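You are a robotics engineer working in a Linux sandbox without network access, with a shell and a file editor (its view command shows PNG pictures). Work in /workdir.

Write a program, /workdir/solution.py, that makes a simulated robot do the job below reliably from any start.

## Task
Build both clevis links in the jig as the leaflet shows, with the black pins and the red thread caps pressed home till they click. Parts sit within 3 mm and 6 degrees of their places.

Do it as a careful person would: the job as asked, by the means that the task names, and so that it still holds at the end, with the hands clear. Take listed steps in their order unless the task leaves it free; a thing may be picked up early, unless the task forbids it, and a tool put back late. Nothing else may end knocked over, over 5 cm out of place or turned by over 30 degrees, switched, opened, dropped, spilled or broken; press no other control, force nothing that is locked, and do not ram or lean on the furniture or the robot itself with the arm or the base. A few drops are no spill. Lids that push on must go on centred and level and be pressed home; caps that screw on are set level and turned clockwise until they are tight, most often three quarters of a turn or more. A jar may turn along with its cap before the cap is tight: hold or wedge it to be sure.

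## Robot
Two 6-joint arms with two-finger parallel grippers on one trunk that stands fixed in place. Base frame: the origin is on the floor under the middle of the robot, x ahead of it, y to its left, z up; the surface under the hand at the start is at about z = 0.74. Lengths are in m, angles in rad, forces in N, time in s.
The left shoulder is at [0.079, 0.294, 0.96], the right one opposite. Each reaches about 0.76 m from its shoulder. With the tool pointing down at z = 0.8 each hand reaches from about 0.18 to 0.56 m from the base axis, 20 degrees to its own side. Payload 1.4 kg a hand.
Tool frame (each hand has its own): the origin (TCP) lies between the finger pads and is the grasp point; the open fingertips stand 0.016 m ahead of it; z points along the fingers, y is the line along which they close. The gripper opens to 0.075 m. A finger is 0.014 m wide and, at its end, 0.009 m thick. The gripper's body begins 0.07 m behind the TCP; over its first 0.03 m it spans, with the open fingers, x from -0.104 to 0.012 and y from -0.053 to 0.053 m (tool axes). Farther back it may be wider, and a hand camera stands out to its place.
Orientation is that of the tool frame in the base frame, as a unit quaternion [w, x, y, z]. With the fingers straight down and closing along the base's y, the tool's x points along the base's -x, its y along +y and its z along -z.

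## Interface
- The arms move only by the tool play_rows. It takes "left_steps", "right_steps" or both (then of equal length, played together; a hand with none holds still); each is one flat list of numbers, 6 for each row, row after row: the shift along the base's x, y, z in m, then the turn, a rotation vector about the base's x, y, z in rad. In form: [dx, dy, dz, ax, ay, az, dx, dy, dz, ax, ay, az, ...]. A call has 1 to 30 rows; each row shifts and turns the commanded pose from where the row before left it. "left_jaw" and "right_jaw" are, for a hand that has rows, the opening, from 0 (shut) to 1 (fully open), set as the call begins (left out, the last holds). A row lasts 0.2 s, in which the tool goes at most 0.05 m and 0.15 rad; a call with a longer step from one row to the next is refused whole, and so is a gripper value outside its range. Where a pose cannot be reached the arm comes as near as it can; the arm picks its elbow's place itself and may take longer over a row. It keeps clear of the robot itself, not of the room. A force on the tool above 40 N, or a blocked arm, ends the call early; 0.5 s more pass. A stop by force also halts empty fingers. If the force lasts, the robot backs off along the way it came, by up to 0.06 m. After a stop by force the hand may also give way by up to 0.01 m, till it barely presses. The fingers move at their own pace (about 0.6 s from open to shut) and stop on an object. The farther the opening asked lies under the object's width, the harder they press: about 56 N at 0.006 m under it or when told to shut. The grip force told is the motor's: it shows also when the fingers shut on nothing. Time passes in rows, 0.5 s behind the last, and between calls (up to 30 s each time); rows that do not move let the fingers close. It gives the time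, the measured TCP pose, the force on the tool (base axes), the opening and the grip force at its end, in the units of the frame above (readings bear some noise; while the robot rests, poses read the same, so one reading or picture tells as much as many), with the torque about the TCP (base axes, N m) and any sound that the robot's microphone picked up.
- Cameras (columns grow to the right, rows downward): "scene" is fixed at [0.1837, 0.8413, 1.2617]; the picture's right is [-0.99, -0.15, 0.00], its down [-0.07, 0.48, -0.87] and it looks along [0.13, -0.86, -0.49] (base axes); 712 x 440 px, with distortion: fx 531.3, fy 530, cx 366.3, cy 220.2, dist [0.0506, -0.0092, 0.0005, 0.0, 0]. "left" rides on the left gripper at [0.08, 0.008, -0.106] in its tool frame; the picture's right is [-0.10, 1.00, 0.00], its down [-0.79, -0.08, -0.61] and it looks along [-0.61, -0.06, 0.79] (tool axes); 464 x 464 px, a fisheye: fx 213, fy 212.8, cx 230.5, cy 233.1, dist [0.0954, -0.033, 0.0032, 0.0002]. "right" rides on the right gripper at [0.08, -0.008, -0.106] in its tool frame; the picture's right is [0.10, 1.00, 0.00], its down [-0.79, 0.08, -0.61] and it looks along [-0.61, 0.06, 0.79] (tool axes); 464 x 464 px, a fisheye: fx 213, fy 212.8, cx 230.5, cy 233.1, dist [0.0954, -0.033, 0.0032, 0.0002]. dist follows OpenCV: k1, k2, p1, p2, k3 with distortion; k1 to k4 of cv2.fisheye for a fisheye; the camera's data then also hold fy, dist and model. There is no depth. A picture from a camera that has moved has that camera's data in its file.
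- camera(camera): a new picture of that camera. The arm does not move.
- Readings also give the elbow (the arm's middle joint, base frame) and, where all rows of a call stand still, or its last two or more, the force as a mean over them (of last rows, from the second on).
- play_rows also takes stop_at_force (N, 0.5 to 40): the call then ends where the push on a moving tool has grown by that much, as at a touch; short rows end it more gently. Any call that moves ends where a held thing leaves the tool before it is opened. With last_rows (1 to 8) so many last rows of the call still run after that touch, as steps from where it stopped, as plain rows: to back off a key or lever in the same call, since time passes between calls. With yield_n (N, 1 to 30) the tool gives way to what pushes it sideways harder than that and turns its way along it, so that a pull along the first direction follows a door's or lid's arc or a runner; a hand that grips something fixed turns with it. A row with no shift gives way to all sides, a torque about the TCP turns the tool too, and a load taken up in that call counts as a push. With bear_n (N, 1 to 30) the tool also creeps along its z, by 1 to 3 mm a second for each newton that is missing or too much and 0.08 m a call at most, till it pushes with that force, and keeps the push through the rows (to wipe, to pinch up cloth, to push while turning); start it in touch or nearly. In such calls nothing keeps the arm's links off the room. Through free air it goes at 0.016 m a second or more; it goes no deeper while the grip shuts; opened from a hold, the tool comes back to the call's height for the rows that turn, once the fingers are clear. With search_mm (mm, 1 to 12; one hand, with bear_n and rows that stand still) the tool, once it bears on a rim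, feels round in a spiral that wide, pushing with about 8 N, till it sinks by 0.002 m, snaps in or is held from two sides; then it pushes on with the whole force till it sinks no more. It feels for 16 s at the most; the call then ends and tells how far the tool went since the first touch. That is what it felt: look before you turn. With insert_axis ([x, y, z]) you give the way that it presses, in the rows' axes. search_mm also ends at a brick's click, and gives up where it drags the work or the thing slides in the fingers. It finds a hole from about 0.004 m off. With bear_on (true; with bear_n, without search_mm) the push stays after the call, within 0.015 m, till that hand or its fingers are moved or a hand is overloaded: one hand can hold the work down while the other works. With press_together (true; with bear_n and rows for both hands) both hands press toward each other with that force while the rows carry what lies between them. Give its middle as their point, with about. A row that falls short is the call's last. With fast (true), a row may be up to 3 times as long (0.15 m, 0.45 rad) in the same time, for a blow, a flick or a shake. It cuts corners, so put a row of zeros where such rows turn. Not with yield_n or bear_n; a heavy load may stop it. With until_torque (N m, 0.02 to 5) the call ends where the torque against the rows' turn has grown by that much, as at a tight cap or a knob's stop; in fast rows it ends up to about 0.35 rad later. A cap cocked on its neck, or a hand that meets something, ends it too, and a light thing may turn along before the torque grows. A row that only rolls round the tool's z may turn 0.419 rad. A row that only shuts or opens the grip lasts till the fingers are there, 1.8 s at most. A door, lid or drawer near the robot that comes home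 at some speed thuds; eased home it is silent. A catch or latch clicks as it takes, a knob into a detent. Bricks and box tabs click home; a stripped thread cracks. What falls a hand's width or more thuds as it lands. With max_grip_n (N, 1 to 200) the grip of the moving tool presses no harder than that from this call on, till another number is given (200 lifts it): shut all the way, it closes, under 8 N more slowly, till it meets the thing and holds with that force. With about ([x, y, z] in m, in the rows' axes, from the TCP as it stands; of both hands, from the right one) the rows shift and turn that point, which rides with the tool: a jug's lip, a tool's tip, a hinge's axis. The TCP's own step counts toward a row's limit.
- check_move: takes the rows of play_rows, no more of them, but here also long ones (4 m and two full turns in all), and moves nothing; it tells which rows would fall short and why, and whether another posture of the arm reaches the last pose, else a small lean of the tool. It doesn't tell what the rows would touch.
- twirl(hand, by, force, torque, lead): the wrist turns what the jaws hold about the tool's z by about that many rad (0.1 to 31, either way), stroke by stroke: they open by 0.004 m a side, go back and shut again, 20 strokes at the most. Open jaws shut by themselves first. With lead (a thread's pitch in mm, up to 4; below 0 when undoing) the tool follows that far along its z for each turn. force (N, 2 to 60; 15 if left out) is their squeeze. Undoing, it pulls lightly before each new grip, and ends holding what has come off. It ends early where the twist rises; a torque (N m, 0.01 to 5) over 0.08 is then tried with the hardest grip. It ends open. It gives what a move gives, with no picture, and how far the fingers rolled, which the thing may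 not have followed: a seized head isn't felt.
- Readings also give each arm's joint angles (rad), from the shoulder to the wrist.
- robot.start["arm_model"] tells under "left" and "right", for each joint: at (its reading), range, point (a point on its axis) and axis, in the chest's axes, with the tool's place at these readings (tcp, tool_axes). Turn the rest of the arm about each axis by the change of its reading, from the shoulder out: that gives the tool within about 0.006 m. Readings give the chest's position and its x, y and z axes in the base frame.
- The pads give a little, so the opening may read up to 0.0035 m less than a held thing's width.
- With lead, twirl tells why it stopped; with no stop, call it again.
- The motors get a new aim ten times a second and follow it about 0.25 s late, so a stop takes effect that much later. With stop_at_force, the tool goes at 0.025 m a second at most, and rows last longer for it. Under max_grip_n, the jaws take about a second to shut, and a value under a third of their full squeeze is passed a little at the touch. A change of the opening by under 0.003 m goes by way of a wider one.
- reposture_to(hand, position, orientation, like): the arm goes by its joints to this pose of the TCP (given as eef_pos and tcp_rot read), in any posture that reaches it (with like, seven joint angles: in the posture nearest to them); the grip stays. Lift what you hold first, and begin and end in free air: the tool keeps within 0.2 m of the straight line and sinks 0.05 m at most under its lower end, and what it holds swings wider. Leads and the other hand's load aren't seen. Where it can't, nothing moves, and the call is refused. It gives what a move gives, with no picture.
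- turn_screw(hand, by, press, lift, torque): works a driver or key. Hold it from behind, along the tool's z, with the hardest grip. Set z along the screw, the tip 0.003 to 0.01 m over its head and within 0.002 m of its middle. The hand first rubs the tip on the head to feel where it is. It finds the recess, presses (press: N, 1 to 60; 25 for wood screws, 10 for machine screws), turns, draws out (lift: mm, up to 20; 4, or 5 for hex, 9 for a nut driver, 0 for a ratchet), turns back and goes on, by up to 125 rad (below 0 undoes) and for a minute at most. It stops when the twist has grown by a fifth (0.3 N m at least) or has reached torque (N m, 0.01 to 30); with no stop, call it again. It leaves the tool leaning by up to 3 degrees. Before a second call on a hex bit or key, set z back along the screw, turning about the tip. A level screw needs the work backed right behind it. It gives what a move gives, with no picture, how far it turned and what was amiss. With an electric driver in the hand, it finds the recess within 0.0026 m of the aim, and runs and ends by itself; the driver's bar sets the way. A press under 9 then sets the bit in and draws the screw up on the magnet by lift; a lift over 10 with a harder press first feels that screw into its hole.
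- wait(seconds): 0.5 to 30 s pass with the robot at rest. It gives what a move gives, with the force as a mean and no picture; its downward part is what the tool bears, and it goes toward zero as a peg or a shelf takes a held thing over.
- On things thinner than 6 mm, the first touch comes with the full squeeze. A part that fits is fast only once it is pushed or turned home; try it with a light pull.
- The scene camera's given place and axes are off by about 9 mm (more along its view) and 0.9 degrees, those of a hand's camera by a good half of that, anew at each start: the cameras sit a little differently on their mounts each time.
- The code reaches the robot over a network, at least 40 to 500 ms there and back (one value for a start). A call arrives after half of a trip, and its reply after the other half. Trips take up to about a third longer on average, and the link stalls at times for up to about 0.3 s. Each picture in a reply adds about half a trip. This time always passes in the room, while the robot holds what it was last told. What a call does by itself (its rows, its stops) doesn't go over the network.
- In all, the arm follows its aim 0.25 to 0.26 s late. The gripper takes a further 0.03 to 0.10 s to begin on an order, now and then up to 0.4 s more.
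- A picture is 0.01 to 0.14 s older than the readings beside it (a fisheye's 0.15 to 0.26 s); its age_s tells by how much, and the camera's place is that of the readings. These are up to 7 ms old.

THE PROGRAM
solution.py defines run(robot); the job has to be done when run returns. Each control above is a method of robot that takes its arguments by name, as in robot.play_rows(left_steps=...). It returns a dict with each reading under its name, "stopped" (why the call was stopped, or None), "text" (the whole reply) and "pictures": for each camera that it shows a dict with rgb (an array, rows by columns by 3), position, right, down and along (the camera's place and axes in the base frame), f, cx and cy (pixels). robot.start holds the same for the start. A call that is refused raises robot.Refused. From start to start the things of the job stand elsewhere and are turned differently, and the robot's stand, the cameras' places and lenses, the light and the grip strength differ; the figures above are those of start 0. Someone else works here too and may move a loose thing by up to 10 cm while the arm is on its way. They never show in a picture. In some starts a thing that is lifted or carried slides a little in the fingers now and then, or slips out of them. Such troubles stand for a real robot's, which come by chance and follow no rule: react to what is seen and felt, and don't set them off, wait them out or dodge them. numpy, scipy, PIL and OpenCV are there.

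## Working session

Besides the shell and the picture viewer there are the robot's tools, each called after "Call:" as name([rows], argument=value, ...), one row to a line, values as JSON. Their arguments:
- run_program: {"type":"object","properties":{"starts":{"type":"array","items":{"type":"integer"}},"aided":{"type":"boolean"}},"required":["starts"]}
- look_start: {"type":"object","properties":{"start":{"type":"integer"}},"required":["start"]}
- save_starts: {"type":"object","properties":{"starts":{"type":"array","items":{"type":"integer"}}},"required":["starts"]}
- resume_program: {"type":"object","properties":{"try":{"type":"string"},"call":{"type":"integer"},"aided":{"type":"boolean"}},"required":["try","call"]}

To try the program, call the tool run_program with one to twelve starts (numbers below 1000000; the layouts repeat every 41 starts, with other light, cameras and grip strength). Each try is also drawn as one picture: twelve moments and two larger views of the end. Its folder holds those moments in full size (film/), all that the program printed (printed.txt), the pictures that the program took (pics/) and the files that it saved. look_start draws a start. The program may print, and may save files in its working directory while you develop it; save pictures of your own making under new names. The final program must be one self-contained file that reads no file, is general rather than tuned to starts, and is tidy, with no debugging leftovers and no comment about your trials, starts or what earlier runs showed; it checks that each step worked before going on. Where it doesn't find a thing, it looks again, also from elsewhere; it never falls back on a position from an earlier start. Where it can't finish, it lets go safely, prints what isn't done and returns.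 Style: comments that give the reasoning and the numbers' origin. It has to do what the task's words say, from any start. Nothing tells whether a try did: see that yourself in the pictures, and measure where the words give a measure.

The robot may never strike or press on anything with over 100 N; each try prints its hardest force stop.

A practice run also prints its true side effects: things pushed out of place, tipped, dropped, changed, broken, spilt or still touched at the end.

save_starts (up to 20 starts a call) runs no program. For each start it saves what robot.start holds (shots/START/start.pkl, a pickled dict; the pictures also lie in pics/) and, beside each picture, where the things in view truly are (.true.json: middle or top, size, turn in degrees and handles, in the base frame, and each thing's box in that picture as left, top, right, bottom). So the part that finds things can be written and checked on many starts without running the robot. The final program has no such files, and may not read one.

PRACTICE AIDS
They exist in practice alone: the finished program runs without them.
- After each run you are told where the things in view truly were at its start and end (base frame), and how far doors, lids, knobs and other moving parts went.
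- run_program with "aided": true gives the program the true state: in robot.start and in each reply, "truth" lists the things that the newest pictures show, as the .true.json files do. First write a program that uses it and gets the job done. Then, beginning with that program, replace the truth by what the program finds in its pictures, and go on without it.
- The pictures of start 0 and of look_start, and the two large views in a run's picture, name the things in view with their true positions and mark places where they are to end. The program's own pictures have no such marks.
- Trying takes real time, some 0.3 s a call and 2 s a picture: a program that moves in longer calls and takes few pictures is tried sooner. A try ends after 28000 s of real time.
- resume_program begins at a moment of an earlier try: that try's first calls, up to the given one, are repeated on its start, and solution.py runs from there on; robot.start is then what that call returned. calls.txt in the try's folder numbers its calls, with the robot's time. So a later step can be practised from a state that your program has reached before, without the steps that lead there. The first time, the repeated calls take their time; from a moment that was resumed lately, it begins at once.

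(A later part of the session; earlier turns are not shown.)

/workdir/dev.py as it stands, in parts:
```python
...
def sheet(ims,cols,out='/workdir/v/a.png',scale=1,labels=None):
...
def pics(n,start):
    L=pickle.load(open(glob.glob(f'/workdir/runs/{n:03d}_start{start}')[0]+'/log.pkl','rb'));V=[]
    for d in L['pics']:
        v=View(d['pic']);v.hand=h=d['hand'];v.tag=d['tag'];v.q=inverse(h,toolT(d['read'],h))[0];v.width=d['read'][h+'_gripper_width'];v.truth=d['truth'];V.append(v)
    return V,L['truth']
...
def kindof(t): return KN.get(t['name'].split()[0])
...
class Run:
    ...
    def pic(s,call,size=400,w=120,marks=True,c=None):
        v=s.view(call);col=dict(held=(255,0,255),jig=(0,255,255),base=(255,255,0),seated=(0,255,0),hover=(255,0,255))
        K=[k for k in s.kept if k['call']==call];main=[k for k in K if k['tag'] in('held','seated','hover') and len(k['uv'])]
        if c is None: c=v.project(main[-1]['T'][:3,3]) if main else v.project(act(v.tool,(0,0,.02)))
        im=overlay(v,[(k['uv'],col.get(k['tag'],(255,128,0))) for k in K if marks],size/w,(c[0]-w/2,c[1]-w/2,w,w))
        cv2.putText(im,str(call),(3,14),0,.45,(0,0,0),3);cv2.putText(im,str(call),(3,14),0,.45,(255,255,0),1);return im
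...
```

```bash
cd /workdir; ./lg 14 8 656 720 " (jig|settle|carry|held|base|line_up) " | head -32; ./lg 14 12 182 209 " (jig|carry|base) "
cat > /tmp/a.py <<'E'
exec(open('/workdir/dev.py').read())
R=Run(14,8)
def tr(c,ks): return [(kindof(t),np.round(t['centre'],4).tolist(),t['yaw'],t['tilt']) for t in R.pics[c]['truth'] if kindof(t) in ks and abs(t['centre'][0]-.255)<.02 and t['centre'][1]<.04]
cs=[c for c in R.pics if 662<c<700]
for c in cs: print(c,tr(c,('fork','cap')))
ims=[R.pic(c,330,130) for c in cs[:4]]
R=Run(14,12);cs=[c for c in R.pics if 182<c<210];print(cs)
ims+=[R.pic(c,330,200) for c in cs[:4]]
sheet(ims,4)
E
python3 /tmp/a.py
```

```text
 656 1200 MOVE ('cap', 'green', -1) left cost 3.4 [0.42 0. 0.75] 30/0/0 direct
 659 1208 hover [ 0.59 -2.42 -0.03 -0.21 0.36 -0.42] True
 661 1212 width 15.50 16.30 [ 0.88 0. -0.13 -0. -0.17 -0. ]
 672 1228 advance [ 0. 0. 12.] [ 0.68 2.56 18.77] 
 673 1228 BLOCKED [ 0.87 0.95 20.83] -1.32
 674 1230 advance [-0.21 0.99 23.5 ] [-0.66 1.48 24. ] 
 679 1235 advance [ 0. 0. 12.] [-0.22 0.7 18.49] 
 680 1235 SLID? [-0.03 0.08 0.28 -0.86 5.56 1.97] m0.55>0.65 s0.48>0.49
 680 1235 BLOCKED [ 0.42 -0.59 19.5 ] -0.00
 681 1237 advance [ 0.41 -0.59 23.5 ] [ 0.13 0.29 24.72] 
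 690 1247 advance [ 1.3 0. 12. ] [ 0.15 2.09 18.24] 
 691 1247 SLID? [-0.01 0.05 0.09 -0.25 5.44 -1.65] m0.53>0.66 s0.48>0.48
 691 1247 BLOCKED [ 0.19 0.99 19.64] -0.14
 692 1249 advance [ 0.07 0.99 23.5 ] [-0.1 0.65 23.87] 
 701 1258 advance [-1.3 0. 12. ] [-0.36 -0.36 18.56] 
 702 1258 SLID? [ 0.46 0.01 -0.52 -0.81 5.46 1.22] m0.51>0.67 s0.49>0.49
 702 1258 BLOCKED [-0.16 -0.9 19.34] 0.16
 703 1260 advance [-0.03 -0.9 23.5 ] [-0.51 -1.02 25.3 ] 
 708 1265 advance [ 0. 1.3 12. ] [-0.25 1.77 18.58] 
 709 1265 BLOCKED [-0.09 1.73 19.46] 0.04
 710 1267 advance [-0.05 1.73 23.5 ] [-0. 2.1 25.37] 
 715 1273 advance [-0. -1.3 12. ] [-0.07 -0.61 18.05] 
 716 1273 SLID? [-0.44 0.01 0.71 -0.44 5.02 2.07] m0.50>0.58 s0.47>0.50
 716 1273 BLOCKED [ 0.23 -2.13 19.26] 0.24
 717 1275 advance [ 0.43 -2.14 23.5 ] [ 0.12 -3.18 23.34] 
 182  295 SEATED m0.90 l130 [-0.21 -0.31 -0.47 0.26 -0.42 -0.02]
 182  295 MOVE ('bush', 'green', -1) right cost 0.3 [ 0.19 -0.13 0.75] 30/0/-10 direct
 184  299 hover [-0.88 1.85 0.05 -0.02 -0.04 0. ] True
 185  305 settle [ 1.24 -0.17 0.41]
 186  306 width 18.50 19.60 [-0.9 -0. -0.57 0. 0.2 0. ]
 188  307 held [-0.17 0. -0.07 -0. -0.01 -0. ] m0.00 s0.01 l161
 188  307 SLID? [ 2.56 0.02 1.67 0.03 0.62 -0.01] m0.00>0.00 s0.01>0.02
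 188  307 TROUBLE the bush does not lie in the fingers as it should
 196  318 look_at [ 0.19 -0.13 0.74] right ['fork', 'fork', 'fork', 'fork', 'pin', 'pin', 'pin', 'cap', 'cap', 'cap', 'cap', 'pin']
 198  326 look_at [ 0.19 -0.13 0.74] right ['fork', 'fork', 'fork', 'fork', 'pin', 'pin', 'pin', 'cap', 'cap', 'cap', 'cap', 'pin', 'bush']
 198  326 MOVE ('bush', 'green', -1) right cost 0.7 [ 0.19 -0.13 0.75] 40/0/-20 direct
 200  330 hover [-0.41 -0.16 0.08 0.03 -0.05 -0. ] True
 201  334 settle [-1.48 -1.55 -6.27]
 202  335 settle [-2.17 -1.24 -6.18]
 203  336 settle [-1.87 -1.44 -6.07]
 204  338 settle [-1.87 -1.44 -5.87]
 205  339 settle [-1.68 -1.45 -5.78]
 207  341 width 0.10 19.60 [ 0.63 0. 6.03 0. 0.2 -0. ]
 207  341 TROUBLE the fingers did not get the bush
 209  344 TEXT ["right hand out of reach, approached as far as the arm can: row 3 (row 3: the arm would meet the robot's body; short by 0.01 m and 0.0
 209  344 .line(arm.aloft(arm.pose(), arm.pose()[2, 3] + 0.03), step=0.015) ~~~~~~~~^^^^^^^^^^^^^^^^^^^^^^^^^^^^^^^^^^^^^^^^^^^^^^^^^^^^^^^^^^^^ File 
 209  344 UNDONE [('bush', 'green', -1), ('fork', 'blue', 1), ('fork', 'blue', -1), ('fork', 'green', 1), ('fork', 'green', -1), ('pin', 'blue', 1), (
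663 [('fork', [0.255, 0.029, 0.764], -90.0, 90)]
665 [('fork', [0.255, 0.029, 0.764], -90.0, 90), ('cap', [0.256, -0.022, 0.762], 1.0, 89)]
667 [('fork', [0.255, 0.029, 0.764], -90.0, 90), ('cap', [0.253, -0.019, 0.761], 1.0, 89)]
669 [('fork', [0.255, 0.029, 0.764], -90.0, 90), ('cap', [0.254, -0.02, 0.763], 0.0, 89)]
671 [('fork', [0.255, 0.029, 0.764], -90.0, 90), ('cap', [0.255, -0.021, 0.763], 0.0, 88)]
673 [('fork', [0.256, 0.03, 0.764], -84.0, 90), ('cap', [0.257, -0.017, 0.761], 1.0, 86)]
676 [('fork', [0.256, 0.03, 0.764], -88.0, 90), ('cap', [0.257, -0.017, 0.76], 1.0, 87)]
678 [('fork', [0.256, 0.03, 0.764], -88.0, 90), ('cap', [0.256, -0.02, 0.761], 2.0, 87)]
680 [('fork', [0.256, 0.03, 0.764], -83.0, 90), ('cap', [0.255, -0.017, 0.761], 2.0, 87)]
683 [('fork', [0.256, 0.03, 0.764], -89.0, 90), ('cap', [0.258, -0.02, 0.76], 0.0, 88)]
685 [('fork', [0.256, 0.03, 0.764], -89.0, 90), ('cap', [0.257, -0.021, 0.76], 2.0, 88)]
687 [('fork', [0.256, 0.03, 0.764], -89.0, 90), ('cap', [0.257, -0.021, 0.76], 3.0, 89)]
689 [('fork', [0.256, 0.03, 0.764], -89.0, 90), ('cap', [0.257, -0.021, 0.76], 1.0, 89)]
691 [('fork', [0.256, 0.03, 0.764], -84.0, 90), ('cap', [0.257, -0.016, 0.76], 1.0, 87)]
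694 [('fork', [0.256, 0.03, 0.764], -88.0, 90), ('cap', [0.258, -0.019, 0.762], 1.0, 88)]
696 [('fork', [0.256, 0.03, 0.764], -88.0, 90), ('cap', [0.256, -0.02, 0.761], 3.0, 88)]
698 [('fork', [0.256, 0.03, 0.764], -88.0, 90), ('cap', [0.256, -0.021, 0.76], 1.0, 88)]
[184, 188, 196, 198, 200]
```

```bash
cd /workdir; wc -l src/*.py exp/rec.py dev.py
```

```text
   153 src/10_geometry.py
   275 src/20_vision.py
    97 src/30_models.py
    85 src/35_calibration.py
    61 src/40_room.py
   166 src/45_arm.py
   119 src/50_scene.py
   260 src/55_find.py
   257 src/60_plan.py
   304 src/70_skills.py
   146 src/80_job.py
    26 exp/rec.py
    89 dev.py
  2038 total
```

```bash
cd /workdir; cat src/10_geometry.py src/20_vision.py src/30_models.py
```

```text
from itertools import product

import cv2
import numpy as np
from scipy.optimize import linear_sum_assignment
from scipy.spatial import ConvexHull
from scipy.spatial.transform import Rotation

MM = 0.001
DEG = np.pi / 180
TABLE = 0.74
UP = np.array([0.0, 0.0, 1.0])
HANDS = ("left", "right")


# ---------------------------------------------------------------- geometry

def unit(v):
    v = np.asarray(v, float)
    return v / (np.linalg.norm(v, axis=-1, keepdims=True) + 1e-12)


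def rot(axis, angle):
    """Turn about x, y or z (0, 1, 2); angle may be an array."""
    angle = np.asarray(angle, float)
    R = np.zeros(angle.shape + (3, 3))
    i, j = (axis + 1) % 3, (axis + 2) % 3
    R[..., axis, axis] = 1
    R[..., i, i] = R[..., j, j] = np.cos(angle)
    R[..., j, i] = np.sin(angle)
    R[..., i, j] = -np.sin(angle)
    return R


def pose(p=(0, 0, 0), R=np.eye(3)):
    p, R = np.asarray(p, float), np.asarray(R, float)
    T = np.zeros(np.broadcast_shapes(p.shape[:-1], R.shape[:-2]) + (4, 4))
    T[..., :3, :3], T[..., :3, 3], T[..., 3, 3] = R, p, 1
    return T


def inv(T):
    R = np.swapaxes(T[..., :3, :3], -1, -2)
    return pose(-(R @ T[..., :3, 3:])[..., 0], R)


def act(T, P):
    """The points P carried by the pose T, or by each pose of a stack."""
    moved = np.asarray(P, float) @ np.swapaxes(T[..., :3, :3], -1, -2)
    return moved + (T[:3, 3] if T.ndim == 2 else T[..., None, :3, 3])


def twist(x):
    return pose(x[:3], Rotation.from_rotvec(x[3:6]).as_matrix())


def untwist(T):
    return np.r_[T[:3, 3], Rotation.from_matrix(T[:3, :3]).as_rotvec()]


def step_between(A, B):
    """Shift and turn from pose A to pose B, in the base's axes."""
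    return np.r_[B[:3, 3] - A[:3, 3], Rotation.from_matrix(B[:3, :3] @ A[:3, :3].T).as_rotvec()]


def stepped(T, step):
    return pose(T[:3, 3] + step[:3], Rotation.from_rotvec(step[3:]).as_matrix() @ T[:3, :3])


def raised(T, height):
    return pose((0, 0, height)) @ T


def heading(v):
    return np.arctan2(v[..., 1], v[..., 0])


def wrap(angle):
    return (angle + np.pi) % (2 * np.pi) - np.pi


def spread(shift, turn, axes=np.eye(3), about=(0, 0, 0)):
    """Covariance of a pose in its own frame, from deviations in mm and degrees
    along the given axes (columns), the turns being about the given point."""
    B = np.zeros((6, 6))
    B[:3, :3] = axes * np.multiply(shift, MM)
    B[3:, 3:] = axes * np.multiply(turn, DEG)
    B[:3, 3:] = np.cross(about, B[3:, 3:].T).T
    return B @ B.T


def grid(xs, ys, z):
    X, Y = np.meshgrid(xs, ys, indexing="ij")
    return np.dstack([X, Y, np.full_like(X, z)])


# ---------------------------------------------------------------- the arms' joints
# Lengths, offsets and ranges are those of robot.start["arm_model"]. The two
# arms are mirror images. The model's third joint is fixed and is left out.

MIRROR = {"left": -1.0, "right": 1.0}
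LINKS = np.array([0.264, 0.2522, 0.074])
ELBOW_ZERO = 0.2402
LEAST_BEND = 0.2        # a nearly straight elbow cannot steer outward, so that counts as a limit too
WRIST_TO_TCP = np.array([0.044, 0.0, 0.1663])
JOINT_LOW = np.array([-2.583, -1.536, 0.035, -1.536, 0.035, -2.059])
JOINT_HIGH = np.array([3.019, 2.059, 3.054, 1.536, 3.107, 2.059])
DOWN = np.diag([-1.0, 1.0, -1.0])


def shoulder(hand):
    return np.array([0.06, -0.3 * MIRROR[hand], 0.96])


def tool_axes(yaw, tilt=0.0):
    """Fingers down, the camera looking along yaw; tilt swings the tips that way."""
    return rot(2, yaw) @ rot(1, -np.asarray(tilt)) @ DOWN


def link_angles(q):
    return np.stack([q[..., 1], q[..., 1] + q[..., 2] - ELBOW_ZERO, q[..., 1:4].sum(-1)], -1)


def forward(hand, q):
    m, a = MIRROR[hand], link_angles(q)
    out, turn = 0.02 + np.sin(a) @ LINKS, m * q[..., 0]
    R = (rot(2, turn) @ rot(1, a[..., 2] - np.pi) @ rot(0, m * (np.pi / 2 - q[..., 4]))
         @ DOWN @ rot(2, m * q[..., 5]))
    wrist = np.stack([out * np.cos(turn), out * np.sin(turn), np.cos(a) @ LINKS], -1)
    return pose(shoulder(hand) + wrist + R @ WRIST_TO_TCP, R)


def inverse(hand, T):
    """Joint angles (elbow up) for tool poses, and the least room (rad) that a joint has left."""
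    m, R = MIRROR[hand], T[..., :3, :3]
    wrist = T[..., :3, 3] - R @ WRIST_TO_TCP - shoulder(hand)
    turn = heading(wrist)
    M = rot(2, -turn) @ R
    pitch = np.arctan2(M[..., 0, 2], M[..., 2, 2]) % (2 * np.pi)
    roll = np.arcsin(np.clip(M[..., 1, 2], -1, 1))
    spin = np.swapaxes(rot(1, pitch - np.pi) @ rot(0, roll) @ DOWN, -1, -2) @ M
    upper, fore, short = LINKS
    out = np.hypot(wrist[..., 0], wrist[..., 1]) - 0.02 - short * np.sin(pitch)
    up = wrist[..., 2] - short * np.cos(pitch)
    cosine = (out ** 2 + up ** 2 - upper ** 2 - fore ** 2) / (2 * upper * fore)
    bend = np.arccos(np.clip(cosine, -1, 1))
    lift = np.arctan2(out, up) - np.arctan2(fore * np.sin(bend), upper + fore * np.cos(bend))
    q = np.stack([m * turn, lift, bend + ELBOW_ZERO, pitch - lift - bend - ELBOW_ZERO,
                  np.pi / 2 - m * roll, m * heading(spin[..., 0])], -1)
    room = np.minimum(q - JOINT_LOW, JOINT_HIGH - q).min(-1)
    return q, np.minimum(room, np.where(cosine > 1, 1 - cosine, bend) - LEAST_BEND)


# ---------------------------------------------------------------- pictures

class View:
    """A picture with its lens and its place T (columns: right, down, along)."""

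    def __init__(self, picture):
        self.rgb = np.asarray(picture["rgb"], np.float32)
        u, _, vt = np.linalg.svd(np.array([picture[k] for k in ("right", "down", "along")], float).T)
        self.T = pose(picture["position"], u @ vt)
        self.f = np.array([picture["f"], picture["fy"]], float)
        # The lens data count from the picture's corner, OpenCV from the first pixel's middle.
        self.c = np.array([picture["cx"], picture["cy"]], float) - 0.5
        self.k = np.array(picture["dist"], float)
        self.cache = {}

    def balance(self, table_colour):
        """Scale the colours so that the table is a grey of 180, also where its red runs into the limit of 255."""
        rgb, clipped = self.rgb * (180 / table_colour).astype(np.float32), np.clip(self.rgb / 10 - 24.2, 0, 1)
        self.rgb = rgb + clipped * (1 - clipped[..., 2:]) * (rgb.max(-1, keepdims=True) - rgb)
        self.cache = {}

    def bent(self, angle):
        s, k = angle * angle, self.k
        return 1 + s * (k[0] + s * (k[1] + s * (k[2] + s * k[3])))

    def pixel(self, P):
        """Pixels of points given in the camera's own frame."""
        r = np.hypot(P[..., 0], P[..., 1]) + 1e-12
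        angle = np.minimum(np.arctan2(r, P[..., 2]), 1.6)
        return P[..., :2] * (angle * self.bent(angle) / r)[..., None] * self.f + self.c

    def project(self, P):
        return self.pixel((np.asarray(P, float) - self.T[:3, 3]) @ self.T[:3, :3])

    def ray(self, uv):
        n = (np.asarray(uv, float) - self.c) / self.f
        r = angle = np.hypot(n[..., 0], n[..., 1]) + 1e-12
        for _ in range(8):
            angle = r / self.bent(angle)
        own = np.concatenate([n * (np.sin(angle) / r)[..., None], np.cos(angle)[..., None]], -1)
        return own @ self.T[:3, :3].T

    def on_level(self, uv, z):
        d = self.ray(uv)
        return self.T[:3, 3] + d * ((z - self.T[2, 3]) / np.minimum(d[..., 2], -1e-3))[..., None]

    def inside(self, uv, border=6):
        """The fisheye shows a disc of about 250 px radius, cut by the frame."""
        size = np.array(self.rgb.shape[1::-1])
        return ((np.linalg.norm(uv - self.c, axis=-1) < 250 - border)
                & (uv > border).all(-1) & (uv < size - 1 - border).all(-1))

    def channel(self, weights):
        """A weighted sum of the colours, and its smoothed slopes."""
        if weights not in self.cache:
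            image = self.rgb @ np.array(weights, np.float32)
            soft = cv2.GaussianBlur(image, (0, 0), 0.9)
            self.cache[weights] = image, np.dstack(np.gradient(soft)[::-1])
        return self.cache[weights]


def sample(image, uv, how=cv2.INTER_LINEAR):
    uv = np.asarray(uv, np.float32)
    return cv2.remap(image, uv[..., 0], uv[..., 1], how, borderMode=cv2.BORDER_REPLICATE)


GREY = (0.33, 0.34, 0.33)


# ---------------------------------------------------------------- solid models

def box(xs, ys, zs):
    return np.array([(x, y, z) for x in xs for y in ys for z in zs], float)


def lathe(profile, axis=2, at=(0, 0, 0), n=24):
    """Corner points of a round body; profile lists (radius, place along the axis)."""
    a = (np.arange(n) + 0.5) * 2 * np.pi / n
    grow = 2 / (1 + np.cos(np.pi / n))      # the polygon's mean radius is then the round one
    rings = [np.c_[r * grow * np.cos(a), r * grow * np.sin(a), np.full(n, h)] for r, h in profile]
    return np.roll(np.concatenate(rings), axis - 2, axis=1) + at


class Shape:
    """Convex pieces (given in mm) and points on those of their edges that a camera can see.

    An edge's tone says how the shape's colour channel changes on crossing it into
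    the piece: +1 rises, -1 falls, 0 either way."""

    def __init__(self, channel=GREY):
        self.channel = channel
        self.planes, self.corners, self.marks = [], [], np.zeros((0, 16))

    def piece(self, points, outline=None, top=None, gap=1.5):
        """outline: tone of the piece's silhouette; top: tone of its top face's rim."""
        points = np.asarray(points, float) * MM
        hull = ConvexHull(points)
        self.planes.append(np.unique(hull.equations.round(7), axis=0))
        self.corners.append(points[hull.vertices])
        for face, (corners, neighbours) in enumerate(zip(hull.simplices, hull.neighbors)):
            for k, other in enumerate(neighbours):
                n1, n2 = hull.equations[face, :3], hull.equations[other, :3]
                rim = top is not None and max(n1[2], n2[2]) > 0.99 and n1 @ n2 < 0.85
                if other > face and n1 @ n2 < 0.9999 and (rim or outline is not None):
                    a, b = points[np.delete(corners, k)]
                    if np.cross(n1, n2) @ (b - a) < 0:
                        a, b = b, a
                    tones = top if outline is None else outline, top if rim else np.nan
                    self.line(a, b, n1, n2, tones, gap, len(self.planes) - 1)
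        return self

    def line(self, a, b, n1, n2, tones, gap, owner):
        length = np.linalg.norm(b - a)
        count = max(1, round(length / (gap * MM)))
        rest = np.r_[(b - a) / length, n1, n2, tones, length / count, owner]
        rows = [np.r_[a + (i + 0.5) / count * (b - a), rest] for i in range(count)]
        self.marks = np.vstack([self.marks] + rows)

    def wire(self, points, facing, tone, gap=1.5):
        """An edge that is seen whenever the direction `facing` looks at the camera."""
        points = np.asarray(points, float) * MM
            self.line(a, b, facing, np.zeros(3), (tone, np.nan), gap, -1)
        return self

    def ring(self, at, radius, tone, axis=2, side=1, n=20):
        points = lathe([(radius, 0)], axis, at, n)[::side]
        return self.wire(np.vstack([points, points[:1]]), np.eye(3)[axis] * side, tone)

    def joined(self):
        """Drop the edges that lie on another piece, where pieces merge into one face."""
        for i, planes in enumerate(self.planes):
            within = (self.marks[:, :3] @ planes[:, :3].T + planes[:, 3]).max(1) < 0.02 * MM
            self.marks = self.marks[~within | np.isin(self.marks[:, 15], (i, -1))]
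        return self

    def hides(self, eye, P, grow=0.0, owner=None):
        """Which of the points P lie in or behind a piece, seen from eye."""
        hidden = np.zeros(len(P), bool)
        for i, planes in enumerate(self.planes):
            start = planes[:, :3] @ eye + planes[:, 3] - grow
            rate = (P - eye) @ planes[:, :3].T
            t = -start / np.where(np.abs(rate) < 1e-12, 1e-12, rate)
            hit = np.where(rate < 0, t, 0).max(1) < np.minimum(np.where(rate < 0, 1, t).min(1), 1)
            hidden |= hit if owner is None else hit & (owner != i)
        return hidden

    def edges(self, eye):
        """Points, directions (the piece on their left), tones and lengths of the edges seen from eye."""
        m = self.marks
        front1, front2 = (((eye - m[:, :3]) * m[:, k:k + 3]).sum(1) > 0 for k in (6, 9))
        rim = front1 & front2 & ~np.isnan(m[:, 13])
        way = np.where(np.where(rim, m[:, 8] > m[:, 11], front1), 1, -1)
        tone = np.where(rim, m[:, 13], m[:, 12])
        seen = np.flatnonzero((front1 != front2) | rim)
        near = m[seen, :3] + unit(eye - m[seen, :3]) * 0.3 * MM
        seen = seen[~self.hides(eye, near, 0.0, m[seen, 15])]
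        return m[seen, :3], m[seen, 3:6] * way[seen, None], tone[seen], m[seen, 14]


# ---------------------------------------------------------------- fitting a model to a picture

class Outline:
    """The visible edges of a shape at pose T in one picture, and how they move with the pose."""

    def __init__(self, view, shape, T, screens=()):
        own = inv(view.T) @ T
        P, D, tone, length = shape.edges(inv(own)[:3, 3])
        uv = view.pixel(act(own, P))
        along = (view.pixel(act(own, P + D * 1e-4)) - uv) * 1e4
        length = length * np.linalg.norm(along, axis=1)
        keep = view.inside(uv) & (length > 0.2)
        for screen, at, grow in screens:
            keep[keep] = ~screen.hides((inv(at) @ view.T)[:3, 3], act(inv(at) @ T, P[keep]), grow)
        self.view, self.P, self.uv, self.tone = view, P[keep], uv[keep], tone[keep]
        self.length = np.minimum(length[keep], 4.0)
        self.normal = unit(along[keep])[:, ::-1] * (1, -1)
        self.image, self.slope = view.channel(shape.channel)
        moves = [np.tile(e, (len(self.P), 1)) for e in np.eye(3)] + [np.cross(e, self.P) for e in np.eye(3)]
        self.flow = np.stack([(view.pixel(act(own, self.P + 1e-5 * m)) - self.uv) * 1e5 for m in moves], -1)

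    def support(self, shifts):
        """For each trial shift of the pose, the share of the outline that lies on a like edge."""
        pick = slice(None, None, max(1, len(self.P) // 160))
        flow, weight = self.flow[pick], self.length[pick]
        uv = self.uv[pick] + (shifts @ flow.reshape(-1, 6).T).reshape(len(shifts), -1, 2)
        slope = sample(self.slope, uv)
        size = np.hypot(slope[..., 0], slope[..., 1])
        cosine = (slope * self.normal[pick].astype(np.float32)).sum(-1) / (size + 1e-3)
        cosine = np.where(self.tone[pick] == 0, np.abs(cosine), np.maximum(cosine * self.tone[pick], 0))
        return (cosine ** 4 * size / (size + 4)) @ weight / weight.sum()

    def offsets(self, reach):
        """How far along its normal each point has to go to the nearest strong edge, and that edge's slope."""
        d = np.arange(-reach - 1.5, reach + 1.6, 0.5)
        line = self.uv[:, None] + d[:, None] * self.normal[:, None]
        side = self.normal[:, None, ::-1] * (0.7, -0.7)
        p = sum(sample(self.image, line + s * side, cv2.INTER_CUBIC) for s in (-1, 0, 1)) / 3
        g = (p[:, 3:-1] - p[:, 1:-3]) / 2 + (p[:, 4:] - p[:, :-4]) / 4
        like = np.where(self.tone[:, None] == 0, np.abs(g), g * self.tone[:, None])
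        a, mid, b = like[:, :-2], like[:, 1:-1], like[:, 2:]
        height = np.where((mid >= a) & (mid > b), np.maximum(mid, 0), 0)
        where = d[3:-3] + np.clip(0.25 * (a - b) / np.minimum(a + b - 2 * mid, -1e-6), -0.5, 0.5)
        best = (np.sqrt(height) * np.exp(-0.5 * (where / (0.6 * reach)) ** 2)).argmax(1)
        rows = np.arange(len(best))
        return where[rows, best], height[rows, best] * np.sign(g[rows, best + 1])


class Fit:
    """A pose with its covariance; match is the share of the visible outline that was found."""

    def __init__(self, T, cov, match=0.0, length=0.0, support=0.0):
        self.T, self.cov, self.match, self.length, self.support = T, cov, match, length, support


def root(cov):
    values, vectors = np.linalg.eigh(cov)
    return vectors * np.sqrt(np.maximum(values, 0))


def search(view, shape, T, cov, screens=(), trials=1500):
    """The pose within the covariance whose outline lies best on the picture's edges."""
    outline = Outline(view, shape, T, screens)
    if len(outline.P) < 8:
        return T
    B, rng = root(cov), np.random.default_rng(0)
    x = np.vstack([np.zeros(6), rng.normal(size=(trials, 6)) * 1.3])
    # Later rounds scatter round the best trials, by about a pixel along each of the pose's ways.
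    _, pixels, ways = np.linalg.svd((outline.flow @ B).reshape(-1, 6) / np.sqrt(len(outline.P)),
                                    full_matrices=False)
    for width in (1.5, 0.8, 0.4, None):
        score = outline.support(x @ B.T) - 0.004 * (x * x).sum(1)
        best = x[np.argsort(-score)[:12]]
        if width:
            noise = rng.normal(size=(12 * 25, 6)) * np.minimum(width / (pixels + 1e-9), 0.5 * width)
            x = np.vstack([best, np.repeat(best, 25, 0) + noise @ ways])
    return T @ twist(B @ best[0])


def fit(view, shape, T, cov, screens=(), trials=1500, start=None):
    """Refine the expected pose T (with covariance cov) of a shape by the edges in one picture.

    screens lists (shape, pose, margin) of what may stand in the way."""
    at = search(view, shape, T, cov, screens, trials) if start is None else start
    B = root(cov)
    x = np.r_[np.linalg.lstsq(B, untwist(inv(T) @ at), rcond=1e-6)[0], 0.0]
    for reach in (3.0, 2.0, 2.0):
        outline = Outline(view, shape, T @ twist(B @ x[:6]), screens)
        if outline.length.sum() < 15:
            return Fit(T, cov)
        offset, height = outline.offsets(reach)
        # Blur moves all edges toward their dark or bright side by some 0.2 px; that is the seventh unknown.
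        J = np.c_[np.einsum("ni,nij->nj", outline.normal, outline.flow) @ B, 0.2 * np.sign(height)]
        offset = offset + J[:, :6] @ x[:6]
        # Edge points are good to about 0.3 px, and their errors hang together over some 8 px.
        trust = outline.length / 8 / 0.3 ** 2 * height ** 2 / (height ** 2 + 25)
        for _ in range(4):
            weight = trust / (1 + ((offset - J @ x) / (0.25 * reach)) ** 2)
            H = np.eye(7) + J.T @ (J * weight[:, None])
            x = np.linalg.solve(H, J.T @ (weight * offset))
    found = (np.abs(offset - J @ x) < 0.8) & (np.abs(height) > 2.5)
    return Fit(T @ twist(B @ x[:6]), B @ np.linalg.inv(H)[:6, :6] @ B.T,
               outline.length @ found / outline.length.sum(), outline.length.sum(),
               outline.support(np.zeros((1, 6)))[0])


def silhouette(view, shape, T):
    """A mask of the pixels that a shape covers."""
    mask = np.zeros(view.rgb.shape[:2], np.uint8)
    for corners in shape.corners:
        # The lens bends long edges, so points between the corners are drawn too.
        points = np.vstack([corners, ((corners[:, None] + corners) / 2).reshape(-1, 3)]) if len(corners) < 20 else corners
        hull = cv2.convexHull(np.round(view.project(act(T, points)) * 8).astype(np.int32))
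        cv2.fillConvexPoly(mask, hull, 1, shift=3)
    return mask


# ---------------------------------------------------------------- the gripper, the jig and the parts
# All sizes are in mm and were measured from hand camera pictures.

def camera_mount(hand):
    """The camera's place in the tool frame, as the robot's data give it."""
    m = MIRROR[hand]
    axes = np.array([[0, 1, 0], [-0.7918, 0, -0.6108], [-0.6108, 0, 0.7918]]).T
    return pose((0.08, -0.008 * m, -0.106), rot(2, -5.7 * DEG * m) @ axes)


def finger_outlines(opening):
    """The edges of both fingers that the hand's own camera sees against the table."""
    rim = np.array([(5.7, 21.3, -44), (5.5, 15.7, -30), (6.8, 8.2, -15), (5.4, 6.0, -2), (6, 2.7, 15.5),
                    (6, 0.6, 16), (5.5, 0, 16), (-4, 0, 16), (-5.4, 0, 15), (-16.5, 0.2, 5),
                    (-29.4, 0.9, -10), (-42.7, 1.9, -25)]) + (0, opening / MM / 2, 0)
    shape = Shape()
    for side in (1, -1):
        shape.wire((rim * (1, side, 1))[::side], (0.6, 0, -0.8), -1)
    return shape


def gripper(opening):
    """The fingers and the body as solids, for what they hide from the camera."""
    tip = np.vstack([box((-5, 6), (0, 2.7), (16,)), box((-33, 6.5), (0, 8.4), (-15,))])
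    base = np.vstack([box((-33, 6.5), (0, 8.4), (-15,)), box((-60, 6), (0,), (-40,)), box((-60, 6), (24,), (-48,)),
                      box((-70, 12), (-20, 24), (-62,))])
    shape = Shape().piece(box((-104, 12), (-55, 55), (-100, -58)))
    for side in (1, -1):
        for piece in (tip, base):
            shape.piece((piece + (0, opening / MM / 2, 0)) * (1, side, 1))
    return shape


# The jig's frame lies in the middle of the plate's top, x toward the long nest.
PLATE = np.array([70.2, 138.2, 12.0])
NESTS = {"blue": (40, 60, 16), "green": (-40, 48, 9)}       # x of the nest, y of its holes and of its pegs
SADDLE = 6.5


def jig_shape():
    shape = Shape().piece(box((-PLATE[0], PLATE[0]), (-PLATE[1], PLATE[1]), (-11.1, 0)), outline=-1, gap=5)
    for x, hole, peg in NESTS.values():
        shape.piece(box((x - 8.9, x + 8.9), (13.5 - hole, hole - 13.5), (0, SADDLE)), top=1, gap=3)
        for end in (1, -1):
            shape.piece(lathe([(3.7, SADDLE), (3.7, 12.7), (1.6, 15.8)], at=(x, end * peg, 0), n=8))
            shape.ring((x, end * hole, 0), 6.1, 0, n=10)
            for side in (1, -1):
                shape.piece(box((x + side * 12.9, x + side * 16.3), (end * (hole - 7.7), end * (hole + 33.7)),
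                                (0, 3.9)), top=1, gap=3)
    return shape


JIG = jig_shape()

# The rack's frame lies on the table under the middle of its row of caps, x toward its tall block.
CRADLES = [pose((0, y * MM, 14 * MM), rot(1, -np.pi / 2)) for y in (-60, -20, 20, 60)]
WARM = (1, 0, -1)
RACK = (Shape(WARM).piece(box((-22.4, 74), (-85, 85), (0, 6)), outline=1, gap=5)
        .piece(box((38, 74), (-85, 85), (6, 29)), outline=1, gap=5).joined())


def bar_shape(nest, channel):
    """x runs along the bar."""
    _, hole, peg = NESTS[nest]
    shape = Shape(channel).piece(box((-hole, hole), (-8.75, 8.75), (-4.3, 4.3)), outline=1, gap=2.5)
    for end in (1, -1):
        shape.piece(lathe([(12.6, -4.3), (12.6, 4.3)], at=(end * hole, 0, 0)), outline=1)
        for side in (1, -1):
            shape.ring((end * hole, 0, side * 4.3), 8.3, -1, side=side, n=16)
            shape.ring((end * peg, 0, side * 4.3), 3.9, -1, side=side, n=10)
    return shape.joined()


def fork_shape():
    """The origin lies between the ears' holes, x runs toward the stud and z along the holes."""
    a = np.linspace(90, 270, 11) * DEG
    ear = np.vstack([12.25 * np.c_[np.cos(a), np.sin(a)], [(18.8, -12.25), (18.8, 12.25)]])
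    shape = Shape().piece(box((18.8, 28.55), (-12.25, 12.25), (-11.9, 11.9)), outline=0, top=0)
    for side in (1, -1):
        shape.piece([(x, y, side * z) for x, y in ear for z in (6.8, 11.9)], outline=0, top=0)
        shape.ring((0, 0, side * 11.9), 5.05, 0, side=side, n=14)
    shape.piece(lathe([(8.9, 28.55), (8.9, 34.1), (7.9, 35.1)], axis=0, n=16), outline=0)
    return shape.piece(lathe([(5.75, 35.1), (5.75, 56.35), (4.55, 57.55)], axis=0, n=16), outline=0).joined()


# The round parts have their origin in the middle, and go in along their -z.
BUSH = (Shape(WARM).piece(lathe([(10, 4.1), (10, 5.5)]), outline=1)
        .piece(lathe([(6.4, -4.4), (7.4, -3.4), (7.4, 4.1)]), outline=1)
        .ring((0, 0, 5.5), 5.15, -1, n=16).ring((0, 0, -5.5), 5.15, -1, side=-1, n=16))
PIN = (Shape().piece(lathe([(8.2, 8.2), (8.7, 8.7), (8.7, 19.7), (7.25, 21.15)]), outline=-1)
       .piece(lathe([(3.95, -20.8), (4.9, -18.8), (4.9, 8.2)], n=16), outline=0).ring((0, 0, 21.5), 3.6, 1, n=12))
CAP = Shape((1, -1, 0)).piece(lathe([(8.23, -10.85), (8.23, 9.45), (6.85, 10.85)]), outline=1).ring((0, 0, -10.85), 5.9, -1, side=-1, n=14)
FORK = fork_shape()
SHAPES = {"blue": bar_shape("blue", (-1, 0, 1)), "green": bar_shape("green", (-0.7, 1, -0.3)),
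          "bush": BUSH, "fork": FORK, "pin": PIN, "cap": CAP}
```

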